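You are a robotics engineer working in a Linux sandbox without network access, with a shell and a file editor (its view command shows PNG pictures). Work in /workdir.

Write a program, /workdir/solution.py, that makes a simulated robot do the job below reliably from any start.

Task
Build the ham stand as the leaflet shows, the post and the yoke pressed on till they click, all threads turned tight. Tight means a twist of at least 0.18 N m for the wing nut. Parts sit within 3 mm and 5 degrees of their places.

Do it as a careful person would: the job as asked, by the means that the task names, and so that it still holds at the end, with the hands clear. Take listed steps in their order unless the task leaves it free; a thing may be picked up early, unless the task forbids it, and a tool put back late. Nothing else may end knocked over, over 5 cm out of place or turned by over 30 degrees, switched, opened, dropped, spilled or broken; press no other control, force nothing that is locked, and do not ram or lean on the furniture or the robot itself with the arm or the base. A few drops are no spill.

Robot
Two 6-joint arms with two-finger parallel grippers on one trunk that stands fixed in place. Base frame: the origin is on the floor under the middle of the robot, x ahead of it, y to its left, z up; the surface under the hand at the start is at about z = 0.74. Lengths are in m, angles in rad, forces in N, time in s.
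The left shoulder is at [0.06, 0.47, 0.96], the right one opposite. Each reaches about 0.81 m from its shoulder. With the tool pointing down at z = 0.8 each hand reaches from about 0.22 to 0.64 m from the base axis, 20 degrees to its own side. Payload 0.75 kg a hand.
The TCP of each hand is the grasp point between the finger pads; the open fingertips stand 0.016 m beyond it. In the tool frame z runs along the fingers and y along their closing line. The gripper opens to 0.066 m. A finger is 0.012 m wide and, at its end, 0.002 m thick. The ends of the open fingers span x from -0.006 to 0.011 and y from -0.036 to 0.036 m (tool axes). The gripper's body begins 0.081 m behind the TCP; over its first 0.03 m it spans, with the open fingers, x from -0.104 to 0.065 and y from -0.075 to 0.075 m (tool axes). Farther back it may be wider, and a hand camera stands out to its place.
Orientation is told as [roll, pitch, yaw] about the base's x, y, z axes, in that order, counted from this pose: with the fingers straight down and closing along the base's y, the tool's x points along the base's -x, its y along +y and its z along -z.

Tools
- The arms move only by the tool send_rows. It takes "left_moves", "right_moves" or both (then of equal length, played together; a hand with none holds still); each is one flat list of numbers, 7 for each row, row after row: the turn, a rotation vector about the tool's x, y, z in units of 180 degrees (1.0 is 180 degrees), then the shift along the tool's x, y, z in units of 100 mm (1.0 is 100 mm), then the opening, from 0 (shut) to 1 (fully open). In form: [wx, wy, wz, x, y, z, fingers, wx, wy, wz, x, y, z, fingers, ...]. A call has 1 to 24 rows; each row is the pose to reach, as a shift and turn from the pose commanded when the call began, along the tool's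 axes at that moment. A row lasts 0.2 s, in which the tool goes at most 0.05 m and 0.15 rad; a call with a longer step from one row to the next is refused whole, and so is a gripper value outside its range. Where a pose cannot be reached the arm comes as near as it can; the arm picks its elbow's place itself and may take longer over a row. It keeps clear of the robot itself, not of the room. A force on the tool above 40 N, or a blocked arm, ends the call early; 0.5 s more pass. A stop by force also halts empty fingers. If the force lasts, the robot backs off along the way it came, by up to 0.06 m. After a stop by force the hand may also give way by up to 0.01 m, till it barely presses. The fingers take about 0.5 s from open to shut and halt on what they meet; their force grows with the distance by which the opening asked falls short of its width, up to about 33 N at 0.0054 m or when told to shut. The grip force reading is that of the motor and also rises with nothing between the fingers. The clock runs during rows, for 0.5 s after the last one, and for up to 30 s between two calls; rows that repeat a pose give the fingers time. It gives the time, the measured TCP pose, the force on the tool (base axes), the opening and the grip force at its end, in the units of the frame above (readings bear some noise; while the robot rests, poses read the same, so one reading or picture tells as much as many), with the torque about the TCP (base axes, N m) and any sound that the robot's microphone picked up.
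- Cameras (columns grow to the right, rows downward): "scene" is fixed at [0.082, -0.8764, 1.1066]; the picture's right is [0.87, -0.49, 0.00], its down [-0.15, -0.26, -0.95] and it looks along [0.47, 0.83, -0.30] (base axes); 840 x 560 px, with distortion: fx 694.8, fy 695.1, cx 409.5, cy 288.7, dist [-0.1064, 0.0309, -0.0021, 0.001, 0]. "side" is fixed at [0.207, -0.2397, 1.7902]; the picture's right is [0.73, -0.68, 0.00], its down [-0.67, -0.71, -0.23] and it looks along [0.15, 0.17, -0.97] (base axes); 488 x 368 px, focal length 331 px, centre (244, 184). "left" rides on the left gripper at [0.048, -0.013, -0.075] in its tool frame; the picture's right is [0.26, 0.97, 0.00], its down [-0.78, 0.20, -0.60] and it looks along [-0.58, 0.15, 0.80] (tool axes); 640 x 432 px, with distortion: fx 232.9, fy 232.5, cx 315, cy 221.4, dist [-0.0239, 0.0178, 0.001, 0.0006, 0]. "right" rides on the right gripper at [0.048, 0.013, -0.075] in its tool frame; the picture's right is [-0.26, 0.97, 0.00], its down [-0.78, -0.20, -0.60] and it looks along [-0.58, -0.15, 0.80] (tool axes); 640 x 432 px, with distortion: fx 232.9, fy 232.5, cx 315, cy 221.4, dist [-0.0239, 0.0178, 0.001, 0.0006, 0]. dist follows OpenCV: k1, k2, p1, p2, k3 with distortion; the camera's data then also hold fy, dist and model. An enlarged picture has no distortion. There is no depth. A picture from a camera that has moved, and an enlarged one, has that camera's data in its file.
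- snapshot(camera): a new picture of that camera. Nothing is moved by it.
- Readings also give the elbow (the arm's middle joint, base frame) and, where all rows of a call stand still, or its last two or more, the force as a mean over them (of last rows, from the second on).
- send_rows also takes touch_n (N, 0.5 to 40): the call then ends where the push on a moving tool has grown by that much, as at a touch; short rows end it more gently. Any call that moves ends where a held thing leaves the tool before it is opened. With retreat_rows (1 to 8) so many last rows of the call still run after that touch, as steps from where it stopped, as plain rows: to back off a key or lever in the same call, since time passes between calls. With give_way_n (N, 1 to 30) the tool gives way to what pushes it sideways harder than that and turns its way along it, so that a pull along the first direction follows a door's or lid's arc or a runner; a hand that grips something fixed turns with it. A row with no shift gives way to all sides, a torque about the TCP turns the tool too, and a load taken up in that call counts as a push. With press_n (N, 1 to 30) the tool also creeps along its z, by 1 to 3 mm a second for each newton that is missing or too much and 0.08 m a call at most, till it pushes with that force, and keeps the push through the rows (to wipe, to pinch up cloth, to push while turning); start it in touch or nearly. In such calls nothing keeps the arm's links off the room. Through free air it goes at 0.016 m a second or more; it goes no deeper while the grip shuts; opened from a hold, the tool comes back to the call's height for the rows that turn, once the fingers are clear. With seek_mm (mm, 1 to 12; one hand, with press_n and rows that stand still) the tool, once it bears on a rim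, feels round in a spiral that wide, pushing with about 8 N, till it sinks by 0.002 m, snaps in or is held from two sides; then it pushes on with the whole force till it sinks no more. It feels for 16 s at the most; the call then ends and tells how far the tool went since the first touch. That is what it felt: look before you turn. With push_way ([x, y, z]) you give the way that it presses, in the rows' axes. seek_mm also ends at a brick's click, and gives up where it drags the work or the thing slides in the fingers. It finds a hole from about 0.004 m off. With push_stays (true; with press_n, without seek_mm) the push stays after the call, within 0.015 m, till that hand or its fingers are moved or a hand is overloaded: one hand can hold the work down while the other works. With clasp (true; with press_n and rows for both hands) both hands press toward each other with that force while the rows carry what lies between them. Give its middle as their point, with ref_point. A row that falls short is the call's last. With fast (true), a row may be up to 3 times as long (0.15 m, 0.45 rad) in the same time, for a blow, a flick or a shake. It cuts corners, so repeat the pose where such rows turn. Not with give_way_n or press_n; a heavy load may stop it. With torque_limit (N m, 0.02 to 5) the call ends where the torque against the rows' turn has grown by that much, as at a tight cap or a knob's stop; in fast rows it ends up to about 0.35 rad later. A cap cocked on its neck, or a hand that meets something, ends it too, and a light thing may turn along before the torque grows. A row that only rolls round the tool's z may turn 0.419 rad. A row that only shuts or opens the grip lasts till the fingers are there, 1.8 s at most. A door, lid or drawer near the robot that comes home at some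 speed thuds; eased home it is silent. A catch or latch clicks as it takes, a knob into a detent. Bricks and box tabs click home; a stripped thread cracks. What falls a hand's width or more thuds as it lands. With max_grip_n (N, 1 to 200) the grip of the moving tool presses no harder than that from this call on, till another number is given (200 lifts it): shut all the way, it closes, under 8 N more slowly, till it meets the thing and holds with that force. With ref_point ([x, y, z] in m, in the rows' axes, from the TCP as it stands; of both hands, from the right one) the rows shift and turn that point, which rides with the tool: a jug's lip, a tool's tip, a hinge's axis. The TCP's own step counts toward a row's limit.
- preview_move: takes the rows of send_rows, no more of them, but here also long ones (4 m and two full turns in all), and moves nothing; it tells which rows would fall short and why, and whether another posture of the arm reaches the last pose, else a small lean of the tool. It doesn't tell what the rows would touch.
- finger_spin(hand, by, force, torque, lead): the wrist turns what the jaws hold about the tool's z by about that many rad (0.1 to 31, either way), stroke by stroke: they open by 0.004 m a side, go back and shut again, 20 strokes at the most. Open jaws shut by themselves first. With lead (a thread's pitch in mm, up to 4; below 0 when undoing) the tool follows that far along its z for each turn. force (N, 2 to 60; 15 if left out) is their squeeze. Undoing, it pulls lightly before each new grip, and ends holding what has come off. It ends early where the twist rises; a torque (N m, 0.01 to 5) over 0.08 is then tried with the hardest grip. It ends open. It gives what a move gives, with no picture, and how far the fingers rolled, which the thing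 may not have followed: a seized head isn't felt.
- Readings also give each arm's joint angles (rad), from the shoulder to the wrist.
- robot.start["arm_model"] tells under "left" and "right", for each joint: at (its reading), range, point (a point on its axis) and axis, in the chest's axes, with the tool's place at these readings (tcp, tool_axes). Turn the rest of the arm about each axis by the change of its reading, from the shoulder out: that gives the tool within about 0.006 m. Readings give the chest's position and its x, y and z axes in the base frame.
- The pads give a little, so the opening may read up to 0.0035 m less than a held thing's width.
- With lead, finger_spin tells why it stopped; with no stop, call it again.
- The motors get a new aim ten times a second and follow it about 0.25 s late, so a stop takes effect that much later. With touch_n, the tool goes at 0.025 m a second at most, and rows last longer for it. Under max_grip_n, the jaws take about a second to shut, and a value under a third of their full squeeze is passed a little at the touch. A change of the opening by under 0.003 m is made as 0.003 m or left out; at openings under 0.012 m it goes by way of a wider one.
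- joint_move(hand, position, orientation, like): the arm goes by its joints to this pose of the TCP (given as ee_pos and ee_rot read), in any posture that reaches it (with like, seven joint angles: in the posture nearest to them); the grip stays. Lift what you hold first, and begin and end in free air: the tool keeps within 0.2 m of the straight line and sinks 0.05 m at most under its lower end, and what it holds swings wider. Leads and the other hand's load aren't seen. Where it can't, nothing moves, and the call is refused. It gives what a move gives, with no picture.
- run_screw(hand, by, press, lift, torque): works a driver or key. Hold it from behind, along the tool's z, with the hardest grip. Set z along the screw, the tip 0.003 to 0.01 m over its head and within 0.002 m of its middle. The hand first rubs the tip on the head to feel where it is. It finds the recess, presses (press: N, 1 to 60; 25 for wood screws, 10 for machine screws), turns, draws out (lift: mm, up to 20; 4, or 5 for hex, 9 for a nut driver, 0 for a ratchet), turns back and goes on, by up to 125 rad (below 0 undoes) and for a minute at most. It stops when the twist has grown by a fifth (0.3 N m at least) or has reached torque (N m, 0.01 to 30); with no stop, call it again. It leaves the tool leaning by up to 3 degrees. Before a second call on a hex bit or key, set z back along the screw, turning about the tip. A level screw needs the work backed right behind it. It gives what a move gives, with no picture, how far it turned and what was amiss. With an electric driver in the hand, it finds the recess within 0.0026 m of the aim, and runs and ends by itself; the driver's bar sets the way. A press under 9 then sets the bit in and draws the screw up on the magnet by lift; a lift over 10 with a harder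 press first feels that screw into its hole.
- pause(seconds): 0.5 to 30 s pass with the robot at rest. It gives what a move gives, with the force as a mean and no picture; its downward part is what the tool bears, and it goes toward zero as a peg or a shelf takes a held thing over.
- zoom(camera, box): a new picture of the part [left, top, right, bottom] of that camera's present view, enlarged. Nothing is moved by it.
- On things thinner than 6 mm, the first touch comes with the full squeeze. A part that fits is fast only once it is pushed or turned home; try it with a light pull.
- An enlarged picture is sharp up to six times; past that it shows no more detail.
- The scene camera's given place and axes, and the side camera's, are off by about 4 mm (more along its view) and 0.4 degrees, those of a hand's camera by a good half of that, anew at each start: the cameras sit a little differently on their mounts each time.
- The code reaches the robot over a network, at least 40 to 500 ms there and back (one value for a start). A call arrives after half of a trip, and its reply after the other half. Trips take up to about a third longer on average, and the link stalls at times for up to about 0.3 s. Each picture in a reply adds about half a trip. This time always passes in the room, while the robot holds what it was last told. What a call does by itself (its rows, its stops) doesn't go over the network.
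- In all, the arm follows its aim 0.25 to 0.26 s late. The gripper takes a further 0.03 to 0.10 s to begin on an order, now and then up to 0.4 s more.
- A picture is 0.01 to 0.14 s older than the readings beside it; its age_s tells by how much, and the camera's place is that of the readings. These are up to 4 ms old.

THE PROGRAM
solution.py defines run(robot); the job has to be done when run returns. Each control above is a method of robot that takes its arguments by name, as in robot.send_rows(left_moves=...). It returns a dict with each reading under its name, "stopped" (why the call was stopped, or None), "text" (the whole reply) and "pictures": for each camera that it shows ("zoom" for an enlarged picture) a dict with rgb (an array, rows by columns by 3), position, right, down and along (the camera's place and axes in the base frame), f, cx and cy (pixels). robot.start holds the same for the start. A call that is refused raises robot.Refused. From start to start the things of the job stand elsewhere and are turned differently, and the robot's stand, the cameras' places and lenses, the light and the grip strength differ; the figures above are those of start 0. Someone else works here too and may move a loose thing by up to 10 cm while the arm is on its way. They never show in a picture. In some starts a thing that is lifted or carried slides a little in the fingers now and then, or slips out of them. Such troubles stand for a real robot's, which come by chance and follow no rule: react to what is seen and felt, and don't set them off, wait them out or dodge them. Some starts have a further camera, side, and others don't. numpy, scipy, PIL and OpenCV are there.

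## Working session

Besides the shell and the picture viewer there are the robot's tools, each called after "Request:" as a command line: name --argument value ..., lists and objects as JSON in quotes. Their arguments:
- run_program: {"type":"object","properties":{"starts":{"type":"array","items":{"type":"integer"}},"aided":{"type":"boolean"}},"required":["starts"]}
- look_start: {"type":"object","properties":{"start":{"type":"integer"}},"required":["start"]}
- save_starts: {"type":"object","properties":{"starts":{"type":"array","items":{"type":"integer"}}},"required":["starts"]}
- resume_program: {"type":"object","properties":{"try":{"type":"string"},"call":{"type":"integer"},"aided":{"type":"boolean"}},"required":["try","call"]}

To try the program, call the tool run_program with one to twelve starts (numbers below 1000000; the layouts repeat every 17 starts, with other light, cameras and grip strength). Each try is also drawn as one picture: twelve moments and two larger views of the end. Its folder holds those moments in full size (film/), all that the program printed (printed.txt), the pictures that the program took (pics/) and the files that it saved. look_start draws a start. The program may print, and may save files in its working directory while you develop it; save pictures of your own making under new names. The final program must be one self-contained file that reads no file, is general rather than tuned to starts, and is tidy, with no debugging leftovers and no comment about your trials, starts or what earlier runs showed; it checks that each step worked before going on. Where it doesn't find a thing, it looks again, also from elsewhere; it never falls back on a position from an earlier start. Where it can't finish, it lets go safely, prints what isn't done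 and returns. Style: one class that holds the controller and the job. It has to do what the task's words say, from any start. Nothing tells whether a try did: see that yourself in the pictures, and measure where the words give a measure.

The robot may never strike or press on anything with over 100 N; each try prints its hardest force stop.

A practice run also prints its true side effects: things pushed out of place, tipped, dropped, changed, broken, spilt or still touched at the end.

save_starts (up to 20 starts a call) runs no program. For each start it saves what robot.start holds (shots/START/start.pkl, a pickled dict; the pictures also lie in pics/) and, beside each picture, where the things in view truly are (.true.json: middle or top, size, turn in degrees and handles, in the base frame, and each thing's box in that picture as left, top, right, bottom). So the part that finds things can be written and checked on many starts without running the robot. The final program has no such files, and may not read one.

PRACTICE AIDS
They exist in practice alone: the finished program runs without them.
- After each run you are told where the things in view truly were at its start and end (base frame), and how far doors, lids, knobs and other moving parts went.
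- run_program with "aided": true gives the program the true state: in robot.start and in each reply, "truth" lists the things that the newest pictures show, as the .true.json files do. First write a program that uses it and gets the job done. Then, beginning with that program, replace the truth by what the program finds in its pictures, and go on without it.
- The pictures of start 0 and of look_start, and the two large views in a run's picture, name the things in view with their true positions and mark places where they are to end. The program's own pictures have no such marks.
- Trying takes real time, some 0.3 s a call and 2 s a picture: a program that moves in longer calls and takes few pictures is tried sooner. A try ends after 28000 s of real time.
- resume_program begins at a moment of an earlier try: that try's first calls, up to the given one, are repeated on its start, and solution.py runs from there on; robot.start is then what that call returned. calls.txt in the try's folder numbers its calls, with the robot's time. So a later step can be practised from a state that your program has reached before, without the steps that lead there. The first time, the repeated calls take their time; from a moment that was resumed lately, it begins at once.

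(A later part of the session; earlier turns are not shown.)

```bash
cd /workdir; cat src/d_motion.py src/e_plan.py
```

```text
    # ------------------------------------------------------------ moving

    def joints_at(self, arm, T):
        """The joint readings at which the tool truly is at T."""
        return joints_for(inv(self.pose(arm.parent)) @ T @ inv(arm.tool.T)) - arm.slip

    def lead(self, arm, q, way=0):
        """How far the command must lie ahead of joints that are to move a given way (-1, 0 or 1) to q."""
        torque = mechanics(q, self.load_of(arm))[1]
        return way * (STICTION + STICTION_UNDER_LOAD * abs(torque)) - SAG * torque

    def anchor(self, arm):
        """Makes the commanded pose known by commanding, in free air, the pose that the arm is in."""
        command = arm.q + self.lead(arm, arm.q)
        T = arm.shoulder @ tool_of(command)
        angles = Rotation.from_matrix((T @ DOWN)[:3, :3]).as_euler('xyz')
        self.note(self.robot.joint_move(hand=arm.name, position=T[:3, 3].tolist(), orientation=angles.tolist(),
                                        like=list(self.reply[arm.name + '_joint angles'])))
        arm.command = command

    def send(self, tracks, **options):
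        """Plays joint commands, given for each arm as rows of six angles and an opening.

        Gives why it stopped early, if it did; the commanded pose is then only roughly known until it is anchored.
        """
        dense = [[np.r_[arm.command, arm.opening]] for arm, _ in tracks]
        for goals in zip(*(rows for _, rows in tracks)):
            count = 1
            for rows, goal in zip(dense, goals):
                T = tool_of(np.linspace(rows[-1], goal, 7)[:, :6])
                steps = inv(T[:-1]) @ T[1:]
                turns = Rotation.from_matrix(steps[:, :3, :3]).magnitude()
                pace = 6 * max(norm(steps[:, :3, 3], axis=1).max() / 0.042, turns.max() / 0.125)
                count = max(count, int(pace / (3 if np.array_equal(rows[-1][:5], goal[:5]) else 1)) + 1)
            for rows, goal in zip(dense, goals):
                rows.extend(np.linspace(rows[-1], goal, count + 1)[1:])
        for first in range(1, len(dense[0]), 24):
            moves = {}
            for (arm, _), rows in zip(tracks, dense):
                rows = np.array(rows[first:first + 24])
                steps = inv(tool_of(arm.command)) @ tool_of(rows[:, :6])
                turns = Rotation.from_matrix(steps[:, :3, :3]).as_rotvec() / np.pi
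                moves[arm.name + '_moves'] = np.c_[turns, 10 * steps[:, :3, 3], rows[:, 6].clip(0, 1)].ravel().tolist()
                arm.command, arm.opening = rows[-1, :6], rows[-1, 6]
            if self.note(self.robot.send_rows(**moves, **options))['stopped']:
                for arm, _ in tracks:
                    arm.command = arm.q + self.lead(arm, arm.q)
                return self.reply['stopped']
        return None

    def follow(self, *paths, opening=None):
        """Leads arms through joint readings, ahead of sag and friction, and then relaxes them so they don't creep."""
        tracks = []
        for arm, path in paths:
            commands, q, way = [], arm.q, 0
            for goal in path:
                way = np.where(abs(goal - q) > 0.0004, np.sign(goal - q), way)
                commands += [] if commands else [q + self.lead(arm, q, way)]
                commands.append(goal + self.lead(arm, goal, way))
                q = goal
            commands += [commands[-1]] * 3 + [q + self.lead(arm, q)]
            tracks.append((arm, np.c_[commands, np.full(len(commands), arm.opening if opening is None else opening)]))
        stopped = self.send(tracks)
        if stopped:
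            raise RuntimeError(f'a move was stopped: {stopped}')

    def travel(self, arm, T, gap=None):
        """A move through free air that keeps clear of all things."""
        self.follow((arm, self.way_to(arm, T, max(arm.gap, gap or 0))), opening=gap and gap / FULL_OPENING)

    def line(self, arm, T, step=0.015):
        here = self.pose(arm.tool)
        path = self.joints_at(arm, between(here, T, int(norm(offset(here, T)[:3]) / step) + 1))
        if np.isnan(path).any():
            raise RuntimeError(f'the {arm.name} arm falls short')
        return path

    def glide(self, arm, T, step=0.015):
        self.follow((arm, self.line(arm, T, step)))

    def trim(self, arm, T, point, tolerances):
        """A short, exact move of a point, if it is worth it. As each joint that moves adds scatter, big ones may stay."""
        here, J = self.pose(arm.tool), mechanics(arm.q + arm.slip)[0]
        weigh = carry_over(shift(here[:3, 3]), point) / tolerances[:, None]
        J, error = weigh @ J, weigh @ offset(here, T)
        best, least = None, error @ error - 2
        for chosen in itertools.product((0, 1), repeat=3):
            A = J * (*chosen, 1, 1, 1)
            step = np.linalg.solve(A.T @ A + np.eye(6) / 0.1 ** 2, A.T @ error)
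            cost = norm(error - A @ step) ** 2 + norm(A * SCATTER) ** 2 / 2
            if cost < least:
                best, least = step, cost
        if best is not None:
            count = int(norm(offset(here, T)[:3]) / 0.003) + 1
            self.follow((arm, np.linspace(arm.q, arm.q + best, count + 1)[1:]))
        return best is not None

    def push(self, arm, T, force, point, step=0.004):
        """Moves straight to a pose and bears down there at a point, by commanding past it as far as the joints yield."""
        path = self.line(arm, T, step)
        J = carry_over(shift(T[:3, 3]), point) @ mechanics(path[-1])[0]
        give = np.linspace(0, force, int(force / 5) + 2)[1:, None] * (J[:3].T @ -UP) / STIFFNESS
        way = np.sign(np.round((path[-1] - arm.q) / 0.002)).astype(int)
        rows = [q + self.lead(arm, q, way) for q in path]
        rows += list(rows[-1] + give[[*range(len(give)), -1, -1]])
        if self.send([(arm, np.c_[rows, np.full(len(rows), arm.opening)])]):
            raise RuntimeError('a push was stopped')

    def press(self, arm, force, point):
        """Bears down at a point from where the arm has come to rest."""
        J = carry_over(shift(self.pose(arm.tool)[:3, 3]), point) @ mechanics(arm.q)[0]
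        command = arm.q + self.lead(arm, arm.q) - force * (J[:3].T @ UP) / STIFFNESS
        if self.send([(arm, [np.r_[command, arm.opening]] * 3)]):
            raise RuntimeError('a push was stopped')

    def roll(self, arm, angle, gap, **options):
        """Sets the fingers and then turns the last joint alone to an angle."""
        opening = gap / FULL_OPENING
        return self.send([(arm, [np.r_[arm.command, opening], np.r_[arm.command[:5], angle, opening]])], **options)

    def relax(self, arm):
        self.send([(arm, [np.r_[arm.q + self.lead(arm, arm.q), arm.opening]] * 2)])

    def set_fingers(self, arm, gap):
        self.send([(arm, [np.r_[arm.command, gap / FULL_OPENING]] * 2)])

    # ------------------------------------------------------------ planning

    def room(self, *but, planned=()):
        """Height maps of what the hands must keep off ('hard') and had better keep off ('soft').

        Other things are only known as what no picture showed to be table, so just their lower part is taken as certain.
        The 'planned' seats count as filled.
        """
        levels = np.cumprod(self.unknown, 2).sum(2).repeat(2, 0).repeat(2, 1)
        nearest = ndimage.minimum_filter1d((levels == 0).argmax(0) + 1000 * (levels > 0).all(0), 121)
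        brink = np.arange(MAP_SIZE[0])[:, None] < nearest
        others = np.where(brink, TABLE, np.r_[TABLE, LEVELS[1:], 1.05][levels]).astype(np.float32)
        solids = [V for thing in self.things if thing.found and thing not in but and not self.holder(thing)
                  for V in solids_at(thing.model, self.pose(thing))]
        heights = heights_of(*solids, *(V for seat in planned for V in solids_at(seat.body, self.pose(self.board) @ seat.T)))
        return Bag(hard=grown(np.maximum(heights, others.clip(max=TABLE + 0.04)), 3 * MM),
                   soft=grown(np.maximum(heights, others), 10 * MM), heights=heights, taken=np.uint8(levels > 0))

    def holder(self, thing):
        return next((arm for arm in self.arms if arm.held is thing), None)

    def crowding(self, arm, T, gaps, room, margin=0.0, carried=None):
        """For poses of the tool: nought if the arm is well clear, one if it is close to something, else infinite."""
        forearm = self.pose(arm.parent) @ joint_frames(np.nan_to_num(self.joints_at(arm, T) + arm.slip))[2]
        points = [apply(T, hand_points(np.broadcast_to(gaps, len(T)))) - HAND_MARGIN[:, None] * UP,
                  apply(forearm, FOREARM_SKIN) - 0.015 * UP]
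        at_trunk = points[0][..., 0].min(1) < 0.14
        points = np.concatenate(points + ([] if carried is None else [apply(T, carried)]), 1)
        cells, height = cells_of(points), points[..., 2] - margin
        return np.where((height < room.hard[cells]).any(1) | at_trunk, np.inf, (height < room.soft[cells]).any(1))

    def effort(self, arm, T, lift):
        """How awkward it is to reach tool poses, to back away from them and to lift from them."""
        ways = (T, backed(T, APPROACH), raised(T, lift))
        q = [self.joints_at(arm, way) for way in ways]
        twisted = np.max([abs(other - q[0]).max(-1) for other in q[1:]], 0) > 1
        return sum(strain(joints) for joints in q) / 2 + 0.5 * tilt(T) ** 2 + np.where(twisted, np.inf, 0)

    def closeness(self, arm, T, gaps, room):
        """The crowding at grasps and on the way to them."""
        cost = self.crowding(arm, T, gaps, room)
        for back in (0.02, APPROACH):
            free = np.flatnonzero(cost < np.inf)
            if len(free):
                cost[free] = np.maximum(cost[free], self.crowding(arm, backed(T[free], back), gaps[free], room))
        return cost

    def stops_for(self, thing, room, rests, bound_for, keep_off=0):
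        """Poses in which a part can be put down on free table or on the board, mostly on its way to some pose."""
        board, poses = self.pose(self.board), []
        holes = footprint(apply(board, box((70, 155), (-25, 25), (0,)) * MM))
        on_board = (room.heights > BOARD_TOP - 0.003) & (room.heights < BOARD_TOP + 0.003)
        free_board = (grown(np.uint8(~on_board | holes), 8 * MM) == 0) & (PARTS[thing.name].colour != 'wood')
        free_table = grown(np.uint8((room.heights > TABLE + MM) | room.taken), 12 * MM) == 0
        places = np.array(list(itertools.product(np.arange(0.28, 0.7, 0.02), np.arange(-0.5, 0.5, 0.02), [0])))
        off_table, off_board = np.broadcast_to(keep_off, (2, *MAP_SIZE))
        for rest, period in rests:
            for yaw in np.radians(np.arange(0, period, 15)):
                T = turn(Z, yaw + heading(board)) @ rest
                T[:2, 3] -= apply(T, thing.model.centre)[:2]
                cells = cells_of(apply(T, PARTS[thing.name].skin[::3]) + places[:, None])
                for free, level in ((free_table & (off_table == 0), TABLE), (free_board & (off_board == 0), board[2, 3])):
                    poses += list(shift(places[free[cells].all(1)] + level * UP) @ T)
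        poses = np.reshape(poses, (-1, 4, 4))
        detour = sum(norm((poses - T)[:, :2, 3], axis=1) for T in (self.pose(thing), bound_for))
        return poses[np.argsort((detour + 0.2) ** 2 * np.random.default_rng(0).random(len(poses)))[:1500]]

    def to_seat(self, thing, seat, room):
        """The first leg of the best way to a part's seat, or None."""
        part, goal = PARTS[thing.name], self.pose(self.board) @ seat.T
        return self.route(thing, goal[None], self.stops_for(thing, room, part.rests + part.stands, goal), room, room, seat)

    def to_free_place(self, thing, room, area, planned=()):
        """The leg to a place off an area of the table and off the ends of the board, where hands have to work; or None."""
        later = self.room(thing, planned=planned)
        ends = [apply(self.pose(self.board), box(span, (-90, 90), (0,)) * MM) for span in ((-135, -55), (150, 200))]
        area = grown(area | footprint(*solids_at(thing.model, self.pose(thing))), 0.01)
        goals = self.stops_for(thing, later, PARTS[thing.name].rests, self.pose(self.board), [area, footprint(*ends)])
        return self.route(thing, goals, goals[:0], room, later)

    def route(self, thing, goals, stops, room, later, seat=None):
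        """The first leg of the best way to bring a part to one of its goals, with up to two stops, or None.

        The part is taken in the room as it is now, and has to be within reach at its goal in the 'later' one.
        """
        part, start = PARTS[thing.name], self.pose(thing)
        grasps, poses = part.grasps, np.concatenate([start[None], goals, stops])
        at_goal = (np.arange(len(poses)) > 0) & (np.arange(len(poses)) <= len(goals))
        holds = part.symmetries[:, None] @ grasps.T
        n, s, g = self.holds_above_ground(thing, poses, holds, at_goal & bool(seat))
        extra = grasps.cost / 2 + np.where(at_goal[:, None] & bool(seat), grasps.seating, 0)
        lift = LIFT + (seat.depth * at_goal[n] if seat else 0 * n)
        cost = np.full((len(poses), len(holds), 2, len(grasps.T)), np.inf, np.float32)
        for a, arm in enumerate(self.arms):
            cost[n, s, a, g] = self.effort(arm, poses[n] @ holds[s, g], lift[:, None]) + extra[n, g] + thing.doubts[a, g] / 2
        checked, holder = np.zeros(len(poses), bool), self.holder(thing)
        if holder:
            cost[0], checked[0] = np.inf, True
            cost[(0, holder.leg.symmetry, *holder.leg.index)] = 0
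        best = cost.min(1)
        around = apply(poses, part.skin[::7])
        cramped = grown(np.uint8(later.taken | (later.heights > TABLE + MM)), 0.035)[cells_of(around)].mean(1)
        distance, on_board = norm(poses[:, :2, 3] - start[:2, 3], axis=1), around[..., 2].min(1) > TABLE + 0.02
        stay = 1.5 + distance * (1 if seat else 3) + np.where(on_board, 0.3 if seat else 1.5, 2 * cramped)
        while True:
            ahead, layers = np.where(at_goal, stay, np.inf), []
            for _ in range(3):
                onward = (best + ahead[:, None, None]).min(0)
                layers.append((ahead, onward))
                ahead = np.where(at_goal, stay, (best + onward).min((1, 2)) + stay)
            if ahead[0] == np.inf:
                return None
            legs, here = [], 0
            for ahead, onward in layers[::-1]:
                if not at_goal[here]:
                    a, g = np.unravel_index((best[here] + onward).argmin(), onward.shape)
                    here = (best[:, a, g] + ahead).argmin()
                    legs.append((a, g, here))
            fresh = [n for n in (0, *(leg[2] for leg in legs)) if not checked[n]]
            if not fresh:
                break
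            for n, (a, arm) in itertools.product(fresh, enumerate(self.arms)):
                s, g = np.nonzero(cost[n, :, a] < np.inf)
                if len(s):
                    cost[n, s, a, g] += self.closeness(arm, poses[n] @ holds[s, g], grasps.opening[g], later if n else room)
            best[fresh], checked[fresh] = cost[fresh].min(1), True
        a, g, there = legs[0]
        first, second = (cost[n, :, a, g].argmin() for n in (0, there))
        return Bag(arm=self.arms[a], index=(a, g), symmetry=first, hold=holds[first, g], width=grasps.width[g],
                   opening=grasps.opening[g], goal=poses[there] @ holds[second, g] @ inv(holds[first, g]),
                   seat=seat if at_goal[there] else None, thing=thing)

    @staticmethod
    def holds_above_ground(thing, poses, holds, seated):
        """The indices of pose, symmetry and grasp at which the hand points down and clears what the part rests on."""
        rows, kinds = np.unique(poses[:, 2, :3].round(3) + 0.0, axis=0, return_inverse=True)
        points = hand_points(PARTS[thing.name].grasps.opening)
        down, clear = [], []
        for up in rows:
            ups = up @ holds[..., :3, :3]
            lowest = ((ups[:, :, None] * points).sum(-1) - HAND_MARGIN).min(-1) + holds[..., :3, 3] @ up
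            down.append(ups[..., 2] < -0.15)
            clear.append(lowest > (thing.model.corners @ up).min())
        return np.nonzero(np.array(down)[kinds] & (np.array(clear)[kinds] | seated[:, None, None]))

    def fastening_hold(self, thing, opening):
        """The best arm and hold for pressing a part home or for turning it."""
        holds, room = thing.seat.holds, self.room(thing)
        T = self.pose(thing) @ holds
        costs = [self.effort(arm, T, LIFT) + self.closeness(arm, T, np.full(len(T), opening), room) + 4 * tilt(T) ** 2
                 + 0.3 * abs(np.nan_to_num(self.joints_at(arm, T)[:, 5]) + STROKE) for arm in self.arms]
        a, g = np.unravel_index(np.argmin(costs), np.shape(costs))
        if costs[a][g] == np.inf:
            raise RuntimeError(f'the {thing.name} is out of reach')
        return Bag(arm=self.arms[a], hold=holds[g], opening=opening)

    def way_to(self, arm, T, gap):
        """Joint readings that lead from where the arm is to a pose, as low as is safe."""
        room, here = self.room(), self.pose(arm.tool)
        carried = apply(arm.held.T, PARTS[arm.held.name].skin) if arm.held else None
        ends, ways = [], []
        for end in (here, T):
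            inward = (self.pose(arm.parent) - end)[:3, 3] * [1, 1, 0]
            steps = [h * UP + pull * inward for h in (0, 0.03, 0.07, 0.12, 0.18, 0.26) for pull in (0, 0.15, 0.35)
                     if h or not pull]
            lines = self.joints_at(arm, shift(np.array(steps)[:, None] * np.linspace(0, 1, 5)[:, None]) @ end)
            ends.append([line for line in lines if strain(line[-1]) < np.inf and abs(np.diff(line, axis=0)).max() < 0.5
                         and (np.ptp(line, axis=0).max() == 0 or self.passage(arm, line[2:], gap, room, 0, carried) < np.inf)])
        for up, down in itertools.product(*ends):
            path = np.r_[up[1:], down[::-1]]
            ways.append((norm(np.diff(tool_of(np.r_[up[:1], path])[:, :3, 3], axis=0), axis=1).sum(), path, up, down))
        best, best_cost = None, np.inf
        for length, path, up, down in sorted(ways, key=lambda way: way[0]):
            if length < best_cost:
                across = np.linspace(up[-1], down[-1], int(abs(up[-1] - down[-1]).max() / 0.05) + 3)
                margin = 0.02 * np.sin(np.linspace(0, np.pi, len(across)))[:, None] ** 0.5 * min(1, len(across) / 8)
                cost = length + 0.4 * self.passage(arm, across, gap, room, margin, carried)
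                if cost < best_cost:
                    best, best_cost = path, cost
        if best is None:
            raise RuntimeError(f'the {arm.name} arm finds no free way')
        return best[np.r_[abs(np.diff(best, axis=0)).max(1) > 1e-6, True]]

    def passage(self, arm, path, gap, room, margin, carried):
        T = self.pose(arm.parent) @ tool_of(path + arm.slip) @ arm.tool.T
        return self.crowding(arm, T, gap, room, margin, carried).max()

    def seat_effort(self, boards):
        """How awkward all the steps would be with the board at some poses."""
        board, total = self.pose(self.board), 0
        solids = solids_at(self.board.model, board)
        moves = (boards @ inv(board))[:, None]
        for seat in SEATS:
            part, grasps = PARTS[seat.kind], PARTS[seat.kind].grasps
            T = board @ seat.T @ part.symmetries[::1 + len(part.symmetries) // 20, None] @ grasps.T
            g = np.broadcast_to(np.arange(len(grasps.T)), T.shape[:2])
            T, g = T[grasps.seating[g] < np.inf], g[grasps.seating[g] < np.inf]
            heights = heights_of(*solids)
            points = apply(T, hand_points(grasps.opening[g])) - HAND_MARGIN[:, None] * UP
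            hard, soft = ((points[..., 2] < grown(heights, m)[cells_of(points)]).any(1) for m in (3 * MM, 10 * MM))
            cost = (grasps.cost[g] + grasps.seating[g] + soft)[~hard]
            efforts = [(self.effort(arm, moves @ T[~hard], LIFT + seat.depth) + cost).min(1) for arm in self.arms]
            total = total + np.min(efforts, 0)
            solids += solids_at(seat.body, board @ seat.T)
        return total

    def handles_for(self, path, room=None):
        """Arms and holds for sliding the board along a path, with their effort."""
        choices = []
        left_first = apply(path[0], PIN * MM)[1] > apply(path[0], MORTISE * MM)[1]
        for arm, handle in zip(self.arms if left_first else self.arms[::-1], HANDLES):
            T = path[[0, len(path) // 2, -1], None] @ handle.T
            pull = (T[-1] - T[0])[:, :3, 3]
            across = (pull * T[0, :, :3, X]).sum(1) ** 2 / ((pull ** 2).sum(1) + 1e-4)
            cost = self.effort(arm, T, 0.01).max(0) + handle.cost + across * (handle is HANDLES[0])
            free = np.flatnonzero(cost < np.inf)
            if room and len(free):
                cost[free] += self.closeness(arm, T[0, free], handle.opening[free], room)
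            g = cost.argmin()
            choices.append(Bag(arm=arm, hold=handle.T[g], opening=handle.opening[g], width=handle.width[g], cost=cost[g]))
        return choices

    def sweep(self, goal, room):
        """The board's path to a pose, the area it covers, the parts in its way and whether anything else is."""
        board = self.pose(self.board)
        path = np.r_[board[None], between(board, goal, 8)]
        prints = [apply(T, self.board.model.solids[0]) for T in path]
        now, area = footprint(prints[0]), footprint(*prints)
        blocked = (grown(area, 8 * MM) & room.taken & (grown(now, 10 * MM) == 0)).sum() > 12
        area = grown(area, 14 * MM) | grown(footprint(prints[-1]), 26 * MM)
        in_way = [thing for thing in self.things[1:] if thing.found and thing.parent is None
                  and area[cells_of(apply(self.pose(thing), PARTS[thing.name].skin))].any()]
        return Bag(path=path, area=area, in_way=in_way, blocked=blocked)

    def work_place(self):
        """The sweep that brings all steps within easy reach, or None if the board had best stay."""
        board, room = self.pose(self.board), self.room()
        goals = []
        for x, y, yaw in itertools.product(np.arange(0.32, 0.55, 0.02), np.arange(-0.28, 0.29, 0.02), range(-24, 25, 8)):
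            T = turn(Z, np.radians(yaw)) @ board
            goals.append(shift(np.r_[[x, y] - apply(T, MORTISE * MM)[:2], 0]) @ T)
        goals = np.array([T for T in goals if norm((T - board)[:3, 3]) < 0.32])
        costs = (2 * self.seat_effort(goals) + 6 * norm((goals - board)[:, :3, 3], axis=1)
                 + 2 * norm((goals - board)[:, :2, 0], axis=1) ** 2)
        best, least = None, 2 * self.seat_effort(board[None])[0] - 4
        for goal, cost in sorted(zip(goals, costs), key=lambda pair: pair[1]):
            if cost >= least:
                break
            sweep = self.sweep(goal, room)
            cost += 1.2 * len(sweep.in_way)
            if cost < least and not sweep.blocked:
                whole, rest = (sum(handle.cost for handle in self.handles_for(sweep.path[k:])) / 2 for k in (0, 4))
                if cost + min(whole, rest + 2) < least:
                    best, least = sweep, cost + min(whole, rest + 2)
        return best
```

```bash
cd /workdir; cat src/f_handle.py
```

```text
    # ------------------------------------------------------------ handling

    def station(self, arm, x, y, z, yaw, lean, roll):
        side = SIDES[arm.name]
        return shift((x, side * y, z)) @ turn(Z, -side * yaw) @ turn(Y, -lean) @ turn(X, side * roll) @ DOWN

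    def retire(self, *arms):
        for arm in arms:
            T = self.station(arm, *AT_REST)
            if norm(offset(self.pose(arm.tool), T)[:3]) > 0.03:
                self.travel(arm, T, FULL_OPENING)

    def look(self, camera, *things, around=None):
        """Measures things in one picture, enlarged around some points or around the first thing."""
        view = self.take(camera, self.corners(things[0]) if around is None else around)
        return [self.measure(view, thing) for thing in things]

    def confirm(self, arm, thing, around=None, least=SEEN):
        """Measures a thing from the hand; one that doesn't show there counts as lost, unless it is on its seat."""
        scores = self.look(arm.camera, thing, *[self.board] * bool(thing.seat), around=around)
        if max(score or 0 for score in scores) < least:
            thing.found = False
            raise RuntimeError(f'the {thing.name} is not where it was')

    def reach(self, thing, leg):
        """Brings the open fingers to a hold on a thing, steering by the hand's camera."""
        arm, hold = leg.arm, leg.hold
        least, thing.sought = SEEN if thing.sought or thing.seat else SURE, False

        def around():
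            return apply(self.pose(thing) @ hold, box(*[(-60, 60)] * 3) * MM) if thing is self.board else None

        self.retire(*(other for other in self.arms if other is not arm and not other.leg))
        for _ in range(2):
            target = self.pose(thing) @ hold
            self.travel(arm, backed(target, APPROACH), leg.opening)
            self.confirm(arm, thing, around(), least)
            if norm(offset(target, self.pose(thing) @ hold) / spread(15, 12)) < 1:
                break
        arm.leg = leg
        self.glide(arm, backed(self.pose(thing) @ hold, 0.02))
        self.confirm(arm, thing, around())
        self.glide(arm, backed(self.pose(thing) @ hold, 0.001), 0.005)
        for _ in range(2):
            self.look(arm.camera, thing, around=around())
            target = self.pose(thing) @ hold
            if not self.trim(arm, target, target[:3, 3], COARSE):
                break

    def grip(self, arm):
        self.set_fingers(arm, 0)
        return abs(arm.gap - arm.leg.width) < 5 * MM

    def let_go(self, arm):
        self.relax(arm)
        self.set_fingers(arm, arm.leg.opening)
        arm.held = None
        self.refresh(arm)

    def back_off(self, arm):
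        arm.leg = None
        self.glide(arm, backed(self.pose(arm.tool), APPROACH))

    def pick(self, thing, leg):
        """Takes a part and lifts it."""
        arm = leg.arm
        if arm.held is thing:
            return
        self.reach(thing, leg)
        if not self.grip(arm):
            thing.doubts[leg.index] += 2
            self.loosen(thing, 3 * ON_SUPPORT)
            raise RuntimeError(f'the fingers missed the {thing.name}')
        tool = self.pose(arm.tool)
        error = offset(np.eye(4), inv(tool) @ self.pose(thing) @ leg.hold) * [1, 0, 1, 0, 1, 0]
        self.put(thing, arm.tool, tool @ nudge(np.eye(4), error) @ inv(leg.hold), IN_HAND, 1)
        arm.held = thing
        self.glide(arm, raised(tool, LIFT))
        self.check_hold(arm)

    def check_hold(self, arm):
        if arm.gap < arm.leg.width - 5 * MM:
            raise RuntimeError(f'the {arm.held.name} slipped out')
        if (self.look(arm.camera, arm.held)[0] or 0) < SEEN:
            self.loosen(arm.held, 8 * IN_HAND)
            self.look(arm.camera, arm.held)

    def set_down(self, thing, leg):
        """Puts the held part down on the table or on the board."""
        arm = leg.arm
        support = self.board if apply(leg.goal, thing.model.corners)[:, 2].min() > TABLE + 0.012 else None
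        self.travel(arm, raised(leg.goal, LIFT) @ inv(thing.T))
        self.check_hold(arm)
        view = self.take(arm.camera)
        for other in self.things:
            if other.found and not other.fast and other is not thing:
                self.measure(view, other)
        self.glide(arm, raised(leg.goal, 0.008) @ inv(thing.T))
        self.glide(arm, raised(leg.goal, -0.003) @ inv(thing.T), 0.003)
        error = offset(leg.goal, self.pose(thing)) * [1, 1, 0, 0, 0, 1]
        self.let_go(arm)
        self.put(thing, support, nudge(leg.goal, error), ON_SUPPORT, 3)
        self.back_off(arm)
        self.confirm(arm, thing)
        thing.sought = True

    def off_seat(self, thing, goal):
        """How a part lies off its goal, in the board's axes."""
        return offset(goal, inv(self.pose(self.board)) @ self.pose(thing))

    def study(self, arm, seat):
        """Measures the held part against what it goes on."""
        place = apply(self.pose(self.board) @ seat.T, box(*[(-55, 55)] * 2, (-10, 20)) * MM)
        self.look(arm.camera, arm.held, self.board, around=np.r_[self.corners(arm.held), place])

    def over(self, arm, goal, height, aside=0):
        """The pose of the tool that has the held part at some height over its goal."""
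        return self.pose(self.board) @ shift(height * UP + aside) @ goal @ inv(arm.held.T)

    def aim(self, arm, goal, height, aside=0):
        T, part = self.over(arm, goal, height, aside), arm.held
        return self.trim(arm, T, apply(T @ part.T, part.model.corners[:, 2].min() * UP), FINE)

    def bear_down(self, arm, goal, height, force):
        T = self.over(arm, goal, height)
        self.push(arm, T, force, (T @ arm.held.T)[:3, 3])

    def height_over(self, arm, seat, goal):
        self.study(arm, seat)
        return self.off_seat(arm.held, goal)[Z]

    def peck(self, arm, seat, goal, aside):
        """Lowers the held part a little, and tells whether it has begun to go on."""
        for reach in (0.006, 0.009):
            self.aim(arm, goal, seat.depth - reach, aside)
            sunk = seat.depth - self.height_over(arm, seat, goal)
            if not 0.001 < sunk < 0.003:
                break
        return sunk > 0.003

    def start_thread(self, arm, seat, goal, aside):
        """Turns the held nut on its stud under a light push, and tells whether it then withstands a light pull."""
        self.aim(arm, goal, seat.depth - 0.004, aside)
        if self.height_over(arm, seat, goal) > seat.depth - 0.0003:
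            self.bear_down(arm, goal, seat.depth - 0.002, 2)
        if self.roll(arm, STROKE + 1, 0):
            raise RuntimeError('the nut jams')
        self.glide(arm, raised(self.pose(arm.tool), 0.004))
        if self.height_over(arm, seat, goal) < seat.depth + 0.0005:
            return True
        self.roll(arm, -STROKE, 0)
        return False

    def engage(self, arm, seat, goal):
        """Brings the held part over its seat and tries, a little aside if need be, until it has begun to go on."""
        self.travel(arm, self.over(arm, goal, seat.depth + LIFT, seat.sideways))
        self.check_hold(arm)
        self.confirm(arm, self.board)
        self.study(arm, seat)
        self.glide(arm, self.over(arm, goal, seat.depth + 0.006, seat.sideways), 0.008)
        if seat.sideways.any():
            self.study(arm, seat)
            self.glide(arm, self.over(arm, goal, seat.depth + 0.005, 0.05 * seat.sideways), 0.005)
        for attempt in range(6):
            aside = min(attempt // 2, 1) * 0.0012 * np.array([np.cos(2.4 * attempt), np.sin(2.4 * attempt), 0])
            for _ in range(2):
                self.study(arm, seat)
                if not self.aim(arm, goal, seat.depth + 0.003, aside):
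                    break
            if (self.start_thread if seat.fastening == 'thread' else self.peck)(arm, seat, goal, aside):
                return
            self.aim(arm, goal, seat.depth + 0.004)
        raise RuntimeError(f'the {arm.held.name} does not go on')

    def sink(self, arm, seat, goal):
        """Pushes the held part right down, or at least down to where it has to click."""
        for force in (3, 10, 16):
            self.bear_down(arm, goal, 0, force)
            self.relax(arm)
            height = self.height_over(arm, seat, goal)
            if self.clicked if seat.fastening else height < 0.0015:
                return
        if height > (0.005 if seat.fastening else 0.0025):
            raise RuntimeError(f'the {arm.held.name} sticks on the way')

    def insert(self, thing, leg):
        """Puts the held part on its seat and lets go."""
        arm, seat, goal = leg.arm, leg.seat, inv(self.pose(self.board)) @ leg.goal
        self.clicked = False
        if seat.fastening == 'thread':
            self.engage(arm, seat, goal @ turn(Z, self.joints_at(arm, leg.goal @ leg.hold)[5] + STROKE))
        else:
            self.engage(arm, seat, goal)
            self.sink(arm, seat, goal)
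        T = self.pose(thing)
        self.let_go(arm)
        thing.seat = seat
        self.put(thing, self.board, T, ANY_WAY, 1)
        self.back_off(arm)
        if seat.fastening == 'thread':
            self.centre(thing, seat.depth - 0.0018)
        elif self.clicked or not seat.fastening:
            self.settle(thing, arm.camera)

    def centre(self, thing, height):
        """Notes that a part is on its seat, at some height; only one that can swivel keeps its heading."""
        seat, turned = thing.seat, heading(thing.T)
        turned = turned if seat.play[5] > np.radians(1) else np.pi * round(turned / np.pi)
        self.put(thing, self.board, self.pose(self.board) @ raised(seat.T, height) @ turn(Z, turned), seat.play, 1)

    def check_seat(self, thing, camera):
        """Makes sure that a part is at its place; one that is not has to be put on again."""
        self.set_fast(thing, False)
        score = self.look(camera, self.board, thing, around=self.corners(thing))[1] or 0
        if score < SEEN and not self.find_on_seat(camera, thing):
            thing.found = False
            raise RuntimeError(f'the {thing.name} does not show at its place')
        errors = np.array([self.off_seat(thing, thing.seat.T @ S) for S in PARTS[thing.name].symmetries])
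        errors[:, 5] *= thing.name not in ('ring', 'nut')
        if abs(errors / spread(2.5, 3.5)).max(1).min() > 1:
            thing.seat = thing.seat if thing.seat.fastening else None
            raise RuntimeError(f'the {thing.name} sits askew')
        self.set_fast(thing, True)

    def set_fast(self, thing, fast):
        thing.fast = fast
        self.assembly = joined([(self.board.model, UPRIGHT)] + [(part.model, part.T) for part in self.things if part.fast])

    def settle(self, thing, camera):
        """Notes that a part is home, on the strength of its click or else of a look."""
        self.centre(thing, 0)
        if self.clicked and thing.seat.fastening == 'click':
            self.set_fast(thing, True)
        else:
            self.check_seat(thing, camera)

    def press_home(self, thing):
        """Presses on a part's top with the shut fingers, harder and harder, until it clicks."""
        leg = self.fastening_hold(thing, 0.0)
        arm, self.clicked = leg.arm, False
        self.reach(thing, leg)
        tip = apply(self.pose(arm.tool), FINGER_END * MM)
        self.push(arm, raised(self.pose(thing) @ leg.hold, -0.003), 3, tip)
        for force in (14, 20, 26, 30, 33, 33):
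            if not self.clicked:
                self.press(arm, force, tip)
        self.relax(arm)
        self.back_off(arm)
        self.settle(thing, arm.camera if self.clicked else self.camera_on(thing))

    def twist(self, arm):
        return self.reply[arm.name + '_ft_torque'][Z]

    def tighten(self, nut):
        """Runs a nut down by half turns of its hub; when it gets hard to turn, goes on in small steps till it is tight."""
        leg = self.fastening_hold(nut, CLEAR_OF_WINGS)
        arm, friction = leg.arm, []
        self.reach(nut, leg)
        for _ in range(18):
            before, tight = arm.q[5], False
            stopped = self.roll(arm, STROKE, 0, torque_limit=0.15)
            if not stopped:
                friction.append(self.twist(arm))
            while stopped and not tight and arm.command[5] < STROKE + 1 and arm.gap > 0.01:
                self.roll(arm, arm.command[5] + 0.025, 0)
                tight = self.twist(arm) > TIGHT + np.median(friction or [0.2])
            turned, after = (arm.q[5] - before) * (arm.gap > 0.01), arm.q[5]
            nut.T = nut.T @ turn(Z, -turned)
            self.centre(nut, max(0, self.off_seat(nut, nut.seat.T)[Z] - PITCH * turned / (2 * np.pi)))
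            if stopped:
                self.set_fingers(arm, CLEAR_OF_WINGS)
                self.anchor(arm)
            if tight and self.off_seat(nut, nut.seat.T)[Z] < 0.002:
                self.back_off(arm)
                self.find_on_seat(arm.camera, nut)
                self.settle(nut, arm.camera)
                return
            self.roll(arm, after - np.pi, CLEAR_OF_WINGS)
            around = apply(self.pose(nut), box(*[(-50, 50)] * 3) * MM)
            if (self.look(arm.camera, self.board, nut, around=around)[1] or 0) < SURE:
                if not self.find_on_seat(arm.camera, nut):
                    nut.found = False
                    raise RuntimeError('the nut does not show on its stud')
            T = min(self.pose(nut) @ nut.seat.holds, key=lambda T: abs(self.joints_at(arm, T)[5] + STROKE))
            if abs(self.joints_at(arm, T)[5] - arm.q[5]) > 0.3:
                self.roll(arm, self.joints_at(arm, T)[5], CLEAR_OF_WINGS)
            self.trim(arm, T, T[:3, 3], spread((1.2, 1.2, 1.5), (2, 2, 10)))
        raise RuntimeError('the nut does not get tight')

    def slide(self, path):
        """Slides the board along a path by those of its handles that are within reach."""
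        handles = [handle for handle in self.handles_for(path, self.room(self.board)) if handle.cost < np.inf]
        for handle in handles:
            self.reach(self.board, handle)
        for handle in handles:
            if not self.grip(handle.arm):
                raise RuntimeError('the fingers missed the board')
        start = self.pose(self.board)
        moves = between(start, path[-1], int(norm((path[-1] - start)[:3, 3]) / 0.008) + 3) @ inv(start)
        tools = [self.pose(handle.arm.tool) for handle in handles]
        try:
            self.follow(*((handle.arm, self.joints_at(handle.arm, moves @ T)) for handle, T in zip(handles, tools)))
        finally:
            handle, T = max(zip(handles, tools), key=lambda pair: pair[0].arm.gap)
            moved = self.pose(handle.arm.tool) @ inv(T) @ start
            self.put(self.board, None, nudge(start, offset(start, moved) * [1, 1, 0, 0, 0, 1]), ON_SUPPORT, 4)
        for handle in handles:
            self.let_go(handle.arm)
        for handle in handles:
            self.back_off(handle.arm)
            self.confirm(handle.arm, self.board)
```

```bash
cd /workdir; cat src/g_job.py; cat dev/wrap.py
```

```text
    # ------------------------------------------------------------ the job

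    def survey(self):
        """Looks the table over with both hands."""
        for arm in self.arms:
            self.anchor(arm)
        self.follow(*((arm, [self.joints_at(arm, self.station(arm, *AT_REST))]) for arm in self.arms))
        self.search(self.take(self.cameras['scene']), self.board)
        for arm in self.arms:
            for view in VIEWS:
                self.follow((arm, [self.joints_at(arm, self.station(arm, *view))]))
                if view is VIEWS[0]:
                    self.measure_fingers(arm)
                self.review(arm.camera)
            self.retire(arm)
        self.review(self.cameras['scene'])

    def viewpoints(self, place):
        """Leads the free hands to one viewpoint after another, beginning with those that look at a place."""
        views = [(arm, self.station(arm, *view)) for arm in self.arms if not arm.held for view in VIEWS + MORE_VIEWS]
        for arm, T in sorted(views, key=lambda view: norm(apply(view[1], (-0.03, 0, 0.28))[:2] - place[:2])):
            if self.crowding(arm, T[None], FULL_OPENING, self.room(), 0.01)[0] < np.inf:
                self.retire(*(other for other in self.arms if other is not arm and not other.held))
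                self.travel(arm, T, FULL_OPENING)
                yield arm.camera

    def find(self, thing):
        """Looks for a lost thing from where the nearer hand is, and then from elsewhere."""
        place, thing.sought = self.pose(thing)[:3, 3], True
        nearer = min(self.arms, key=lambda arm: norm(self.pose(arm.tool)[:3, 3] - place))
        first = self.cameras['scene'] if thing is self.board or nearer.held else nearer.camera
        for camera in itertools.chain([first], self.viewpoints(place), [self.cameras['scene']]):
            self.review(camera)
            if thing.found:
                return
        raise RuntimeError(f'the {thing.name} is nowhere to be seen')

    def carry(self, thing, plan):
        """Takes the leg that a plan gives for a part. If another part is in the way, that one is moved instead."""
        leg, place = plan(self.room(thing)), apply(self.pose(thing), thing.model.centre)
        if not leg and self.holder(thing):
            leg = self.to_free_place(thing, self.room(thing), NOWHERE)
        for other in sorted(self.loose_parts(), key=lambda other: norm(self.pose(other)[:3, 3] - place)):
            hope = not leg and other is not thing and not self.holder(thing) and plan(self.room(thing, other))
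            if hope:
                needed = footprint(self.corners(thing), apply(hope.goal, thing.model.corners))
                leg = self.to_free_place(other, self.room(other), grown(needed, 0.04))
        if not leg:
            raise RuntimeError(f'there is no way to move the {thing.name}')
        self.pick(leg.thing, leg)
        (self.insert if leg.seat else self.set_down)(leg.thing, leg)

    def park(self, thing, area=NOWHERE, planned=()):
        self.carry(thing, lambda room: self.to_free_place(thing, room, area, planned))

    def bring_board_near(self):
        """Takes one step towards having the board within easy reach. Tells whether any was needed."""
        sweep = stage = self.work_place()
        if not sweep:
            return False
        pin, wall = (handle.cost < np.inf for handle in self.handles_for(sweep.path))
        if not (pin and wall):
            stage = self.sweep(sweep.path[0] @ shift((0.06 if pin else -0.06, 0, 0)), self.room())
        in_way = self.held_parts() + stage.in_way
        if in_way:
            self.park(in_way[0], sweep.area | stage.area)
        else:
            self.slide(stage.path)
        return True

    def fetch_early(self):
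        """Moves a part that the post would cut off from the hands. Tells whether there was one."""
        seats = self.open_seats()
        for thing in self.loose_parts():
            last = max(k for k, seat in enumerate(seats) if seat.kind == thing.name)
            if last and not self.to_seat(thing, seats[last], self.room(*self.loose_parts(), planned=seats[:last])):
                self.park(thing, planned=seats[:last])
                return True
        return False

    def mount(self, seat):
        """Takes one leg of a part's way to its seat."""
        fitting = [thing for thing in self.loose_parts() if thing.name == seat.kind]
        thing = max(fitting, key=lambda thing: bool(self.holder(thing)))
        self.carry(thing, lambda room: self.to_seat(thing, seat, room))

    def secure(self, thing):
        """Finishes the step of a part that has been put on."""
        if thing.seat.fastening == 'click':
            self.press_home(thing)
        elif thing.seat.fastening == 'thread':
            self.tighten(thing)
        else:
            self.check_seat(thing, self.camera_on(thing))

    def camera_on(self, thing):
        return next(self.viewpoints(self.pose(thing)[:3, 3]), self.cameras['scene'])

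    def inspect(self):
        """Looks whether the parts that merely sit in their places still do, and takes the hands away."""
        for thing in self.things:
            if thing.name in ('cradle', 'brace'):
                self.check_seat(thing, self.camera_on(thing))
        self.retire(*self.arms)

    def recover(self):
        """Gets the hands back into free air after a mishap."""
        for arm in self.arms:
            self.anchor(arm)
            if arm.held and arm.gap < arm.leg.width - 5 * MM:
                self.put(arm.held, None, self.pose(arm.held), ON_SUPPORT, 1)
                arm.held.found, arm.held = False, None
            if arm.held:
                arm.held.doubts[arm.leg.index] += 2
                self.glide(arm, raised(self.pose(arm.tool), LIFT))
            elif arm.leg:
                self.let_go(arm)
                self.back_off(arm)

    def held_parts(self):
        return [arm.held for arm in self.arms if arm.held]

    def loose_parts(self):
        return [thing for thing in self.things[1:] if not thing.seat]

    def open_seats(self):
        return [seat for seat in SEATS if not any(thing.seat is seat and thing.fast for thing in self.things)]

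    def step(self):
        """Does the next thing that is to be done. Tells whether the job is finished."""
        missing = [thing for thing in self.things if not thing.found]
        unsettled = [thing for thing in self.things if thing.seat and not thing.fast]
        seats, held = self.open_seats(), self.held_parts()
        if missing:
            self.find(missing[0])
        elif held and (unsettled or held[0].name != seats[0].kind):
            self.park(held[0])
        elif unsettled:
            self.secure(unsettled[0])
        elif not seats:
            self.inspect()
            return True
        elif not (seats == SEATS and self.bring_board_near() or seats[0].kind == 'post' and not held and self.fetch_early()):
            self.mount(seats[0])
        return False

    def give_up(self):
        """Puts down what is held and takes the hands away, as far as that still works."""
        steps = [self.recover, *(lambda arm=arm: arm.held and self.park(arm.held) for arm in self.arms),
                 lambda: self.retire(*self.arms)]
        for step in steps:
            try:
                step()
            except (RuntimeError, self.robot.Refused) as trouble:
                print('While stopping:', trouble)
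        print('Not done:', ', '.join(seat.kind for seat in self.open_seats()) or 'the last check')

    def work(self):
        """Goes on step by step; each part may meet with a few mishaps."""
        self.survey()
        mishaps, shaken = [], False
        for _ in range(120):
            try:
                if shaken:
                    self.recover()
                shaken = False
                if self.step():
                    print('The ham stand is built.')
                    return
            except (RuntimeError, self.robot.Refused) as trouble:
                print('Mishap:', trouble)
                mishaps.append(len(self.open_seats()))
                shaken = True
                if mishaps.count(mishaps[-1]) > PATIENCE:
                    break
        self.give_up()


def run(robot):
    HamStand(robot).work()
"""dev wrapper: logs, overlays, checkpoints"""
import sys,time,pickle,glob,os,traceback,gzip
import main
from main import *
np.set_printoptions(linewidth=200,suppress=True,precision=2)
TRUE=dict(board='ham stand board',ring='glide ring',cradle='swivel cradle',post='wooden post',brace='wooden brace',yoke='hoof yoke',bar='clamp bar',nut='wing nut')
class Spy:
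    def __init__(s,r): s.r=r; s.start=r.start; s.Refused=r.Refused; s.n=0; s.log=None
    def __getattr__(s,k):
        f=getattr(s.r,k)
        def g(**a):
            r=f(**a); s.n+=1; s.last=r
            odd=[l for l in r.get('text','').split('\n') if l.strip() and not l.startswith(('clock','left_','right_','chest','left joints','right joints'))]; keys={a:r[a] for a in r if a not in s.start and 'mean force' not in a and 'joints allow' not in a}
            if k not in('zoom','snapshot') and (odd or keys or r.get('stopped')): s.log('  !!',k,r.get('stopped'),keys,' | '.join(odd)[:400])
            return r
        return g
class Dev(HamStand):
    def __init__(s,robot,run=None,call=None):
        s.f=open('log.txt','w',buffering=1); s.t0=time.time(); s.np_=0; s.view=None; s.reply=robot.start
        spy=Spy(robot); spy.log=s.log
        if run:
            s.robot=spy; spy.n=call; s.__dict__.update(undump(glob.glob(f'/workdir/runs/{run}*/state{call:03d}.pkl')[0])); s.view=None
            for t in s.things: t.__dict__.setdefault('fast',bool(t.seat))
            reattach(s)
            for a in s.arms: a.__dict__.setdefault('leg',None)
        else: super().__init__(spy)
        ff=main.fit_edges
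        def fe(view,model,guess,cov,screens):
            r=ff(view,model,guess,cov,screens)
            if r: r.guess=guess; r.cov=cov
            s.fits.append((model,r,screens,guess)); return r
        main.fit_edges=fe; s.fits=[]
    def log(s,*a): print('[%d %.0fs r%.0f]'%(s.robot.n,s.reply['clock'],time.time()-s.t0),*a,file=s.f)
    def flush(s):
        v=s.view
        if v is not None:
            im=((v.rgb[...,::-1]/255.)**.7*255).astype(np.uint8).copy()
            for pix,col in v.marks:
                for u in pix: cv2.circle(im,tuple(np.rint(u*16).astype(int)),11,col,-1,cv2.LINE_AA,4)
            cv2.putText(im,'%d %s %s'%(v.id,v.camera.name,' '.join(v.notes)),(3,14),0,.45,(0,0,0),3); cv2.putText(im,'%d %s %s'%(v.id,v.camera.name,' '.join(v.notes)),(3,14),0,.45,(0,255,255),1)
            cv2.imwrite('v%03d.jpg'%v.id,im,[1,88])
    def take(s,camera,points=None):
        v=super().take(camera,points); v.id=s.robot.n; v.marks=[]; v.notes=[]; s.view=v; s.flush()
        s.dump('snap%03d.pkl'%v.id,shot=Bag(rgb=v.rgb,f=v.f,centre=v.centre,T=v.T,camera=camera)); return v
    def mark(s,view,model,T,screens,col,note):
        view.marks.append((edge_points(view,model,T,screens,4).pixels,col)); view.notes.append(note); s.view=view; s.flush()
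    def update(s,A,fit):
        C=A@s.P@A.T; g=fit.pull; H=fit.information
        try: s.m2=g@np.linalg.lstsq(H+H@C@H,g,rcond=1e-12)[0]
        except Exception: s.m2=-1
        s.used=fit; super().update(A,fit)
    def measure(s,view,thing):
        s.fits=[]; s.used=None; r=super().measure(view,thing)
        if r is not None:
            f=s.used or s.fits[0][1]; d=offset(f.guess,f.T); d[:3]=apply(f.T,thing.model.centre)-apply(f.guess,thing.model.centre)
            s.log('   v%d %s %s'%(view.id,view.camera.name,thing.name),' '.join('%.2f'%x[1].score for x in s.fits if x[1]),'n',f.count,'d',(d*np.r_[[1e3]*3,[57.3]*3]).round(1),'m2 %.0f'%s.m2 if s.used else 'REJ','MOVED' if len(s.fits)>1 and s.used is s.fits[1][1] else '')
            s.mark(view,s.fits[0][0],s.pose(thing),s.screens(view,thing),(255,0,255) if s.used else (0,0,255),'%s %.2f'%(thing.name,r))
        return r
    def measure_fingers(s,arm):
        s.fits=[]; T=arm.camera.T.copy(); super().measure_fingers(arm)
        s.log('fingers',[f[1] and '%.2f'%f[1].score for f in s.fits],offset(T,arm.camera.T)*1e3)
        s.mark(s.view,s.fits[-1][0],s.pose(arm.tool),[],(255,0,255),'fingers')
    def try_guess(s,view,thing,T):
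        f=super().try_guess(view,thing,T); s.log('   guess v%d'%view.id,thing.name,T[:2,3],f and '%.2f %d'%(f.score,f.count)); return f
    def blobs_like(s,view,thing):
        b=super().blobs_like(view,thing); s.log('  blobs v%d'%view.id,thing.name,[(round(float(m[0][0]),2),m[0][1][:2,3].round(2).tolist()) for m in b]); return b
    def follow(s,*paths,**k):
        super().follow(*paths,**k)
        for arm,p in paths: s.log('  follow',arm.name,'miss',((arm.q-p[-1])*1e3).round(1),'mm',((tool_of(arm.q)-tool_of(p[-1]))[:3,3]*1e3).round(1),'F',s.reply[arm.name+'_force'])
    def send(s,tracks,**k):
        q0=[a.q for a,_ in tracks]; c0=[a.command for a,_ in tracks]; r=super().send(tracks,**k)
        with open('moves.pkl','ab') as f:
            for (a,rows),q,c in zip(tracks,q0,c0): pickle.dump(dict(n=s.robot.n,arm=a.name,q0=q,c0=c,rows=np.array(rows),q=a.q,load=s.load_of(a),F=s.reply[a.name+'_force'],M=s.reply[a.name+'_ft_torque'],caller=sys._getframe(1).f_code.co_name,free=sys._getframe(1).f_locals.get('free')),f)
        return r
    def report(s):
        for t in s.things:
            T=s.pose(t); s.log('thing',t.name,t.found,(apply(T,t.model.centre)*1e3).round(1),'yaw %.1f'%np.degrees(np.arctan2(T[1,0],T[0,0])),'tilt %.1f'%np.degrees(tilt(T)))
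        for a in s.arms: s.log('arm',a.name,np.degrees(a.errors[:12]),'base',offset(a.shoulder,a.parent.T)*1e3,'tool',offset(np.eye(4),a.tool.T)*1e3)
    def dump(s,name,**more):
        d={k:v for k,v in s.__dict__.items() if k not in('robot','f','t0','view','fits','used','args','shot','error','assembly')}; d.update(more); d['reply']={k:v for k,v in s.reply.items() if k!='pictures'}
        names={id(t.model):t.name for t in s.things}; names.update({id(c.lens.rgb):'none' for c in s.cameras.values()}); names.update({id(c.lens.channels):'none' for c in s.cameras.values()})
        names.update({id(x):k for k,x in enumerate(SEATS)})
        class Pk(pickle.Pickler):
            def persistent_id(p,o): return names.get(id(o))
        with gzip.open(name,'wb',1) as f: Pk(f).dump(d)
    def save(s,tag='',**more):
        s.dump('state%03d.pkl'%s.robot.n,**more); s.log('SAVED',tag)
def reattach(s):
    for t in s.things:
        if t.parent is not None and t.parent is not s.board and t.seat: t.T=inv(s.pose(s.board))@s.pose(t); t.parent=s.board
    s.assembly=joined([(s.board.model,UPRIGHT)]+[(t.model,t.T) for t in s.things if t.__dict__.get('fast')])
MODELS={}
def undump(name):
    class Up(pickle.Unpickler):
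        def persistent_load(p,k):
            if isinstance(k,int): return SEATS[k]
            if k!='none' and k not in MODELS: MODELS[k]=edge_model(*SHAPES[k])
            return MODELS.get(k)
    return Up(gzip.open(name,'rb')).load()
def snap(run,k,cls=HamStand):
    """state and view as they were when picture k was taken"""
    s=cls.__new__(cls); s.__dict__.update(undump(glob.glob(f'/workdir/runs/{run}*/snap{k:03d}.pkl')[0])); w=s.shot; reattach(s)
    v=view_of(dict(rgb=w.rgb,f=w.f,cx=w.centre[0]+.5,cy=w.centre[1]+.5,position=w.T[:3,3],right=w.T[:3,0],down=w.T[:3,1],along=w.T[:3,2])); v.camera=w.camera; v.colours=None
    return s,v
def paint(v,items,up=1):
    im=cv2.resize(((v.rgb[...,::-1]/255.)**.7*255).astype(np.uint8),None,fx=up,fy=up,interpolation=cv2.INTER_CUBIC)
    for m,T,sc in items:
        for u in edge_points(v,m,T,sc,3).pixels: cv2.circle(im,tuple(np.rint(((u+.5)*up-.5)*16).astype(int)),10,(255,0,255),-1,cv2.LINE_AA,4)
    return im
def _trace(name,fmt):
    def f(s,*a,**k):
        s.log('>',name,fmt(s,*a,**k)); s.dump('state%03d.pkl'%s.robot.n,args=a); return getattr(HamStand,name)(s,*a,**k)
    setattr(Dev,name,f)
def _leg(l): return '%s g%d seat %d'%(l.arm.name,l.index[1],bool(l.seat))+' goal %s'%l.goal[:3,3].round(3)
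_trace('pick',lambda s,t,l:t.name+' '+_leg(l)+' lean %.0f'%np.degrees(tilt(s.pose(t)@l.hold)))
_trace('set_down',lambda s,t,l:t.name)
_trace('insert',lambda s,t,l:t.name+' lean %.0f'%np.degrees(tilt(l.goal@l.hold)))
_trace('press_home',lambda s,t:t.name)
_trace('slide',lambda s,p:'%s -> %s'%(apply(p[0],MORTISE*MM).round(3),apply(p[-1],MORTISE*MM).round(3)))
def _wrap(name,fmt):
    def f(s,*a,**k):
        r=getattr(HamStand,name)(s,*a,**k); s.log('  ',name,fmt(s,r,*a,**k)); return r
    setattr(Dev,name,f)
U=np.r_[[1e3]*3,[57.3]*3]
_wrap('set_fingers',lambda s,r,a,g:'%s ask %.1f gap %.1f F %.1f'%(a.name,g*1e3,a.gap*1e3,s.reply[a.name+'_grip_force']))
_wrap('height_over',lambda s,r,a,seat,goal:(s.off_seat(a.held,goal)*U).round(1))
_wrap('set_fast',lambda s,r,t,f:f and (t.name,(s.off_seat(t,t.seat.T)*U).round(1)))
_wrap('centre',lambda s,r,t,h:round(h*1e3,1))
_wrap('push',lambda s,r,a,T,f,*b,**k:'%s N: left %s F %s'%(f,(offset(T,s.pose(a.tool))*U).round(1),s.reply[a.name+'_force']))
_wrap('press',lambda s,r,a,f,p:'%s N: F %s z %.1f'%(f,s.reply[a.name+'_force'],s.pose(a.tool)[2,3]*1e3))
def _trim(s,arm,T,point,tol):
    e=lambda:(carry_over(shift(s.pose(arm.tool)[:3,3]),point)@offset(s.pose(arm.tool),T)*U).round(1); a=e(); q=arm.q
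    r=HamStand.trim(s,arm,T,point,tol); s.log('   trim',a,'->',*((e(),((arm.q-q)*1e3).round(0)) if r else ['ok'])); return r
Dev.trim=_trim
def _study(s,arm,seat):
    HamStand.study(s,arm,seat); t=arm.held; A=s.sensitivity(t,s.board,apply(s.pose(t),t.model.corners[:,2].min()*UP))[:2]; s.log('   doubt %.2f'%(1e3*np.sqrt(np.trace(A@s.P@A.T))))
Dev.study=_study

def _step(s):
    try: return HamStand.step(s)
    except Exception as e:
        s.log('TROUBLE',e,[(x.name,x.lineno) for x in traceback.extract_tb(e.__traceback__) if 'main' in x.filename]); s.dump('state%03d.pkl'%s.robot.n,args=()); raise
Dev.step=_step
def _survey(s):
    if s.robot.n==0: HamStand.survey(s); s.report(); s.save()
Dev.survey=_survey
_trace('tighten',lambda s,t:'')
_trace('inspect',lambda s:'')
_trace('find',lambda s,t:t.name)
_wrap('roll',lambda s,r,a,q,g,**k:'to %.2f q6 %.3f M %.2f gap %.1f'%(q,a.q[5],s.twist(a),a.gap*1e3))
_wrap('find_on_seat',lambda s,r,c,t:r)
def go(robot,*a,cls=Dev):
    s=cls(robot,*a); main.PATIENCE=3
    try: s.work()
    except Exception: traceback.print_exc(file=sys.stdout)
    s.report(); s.save()
```

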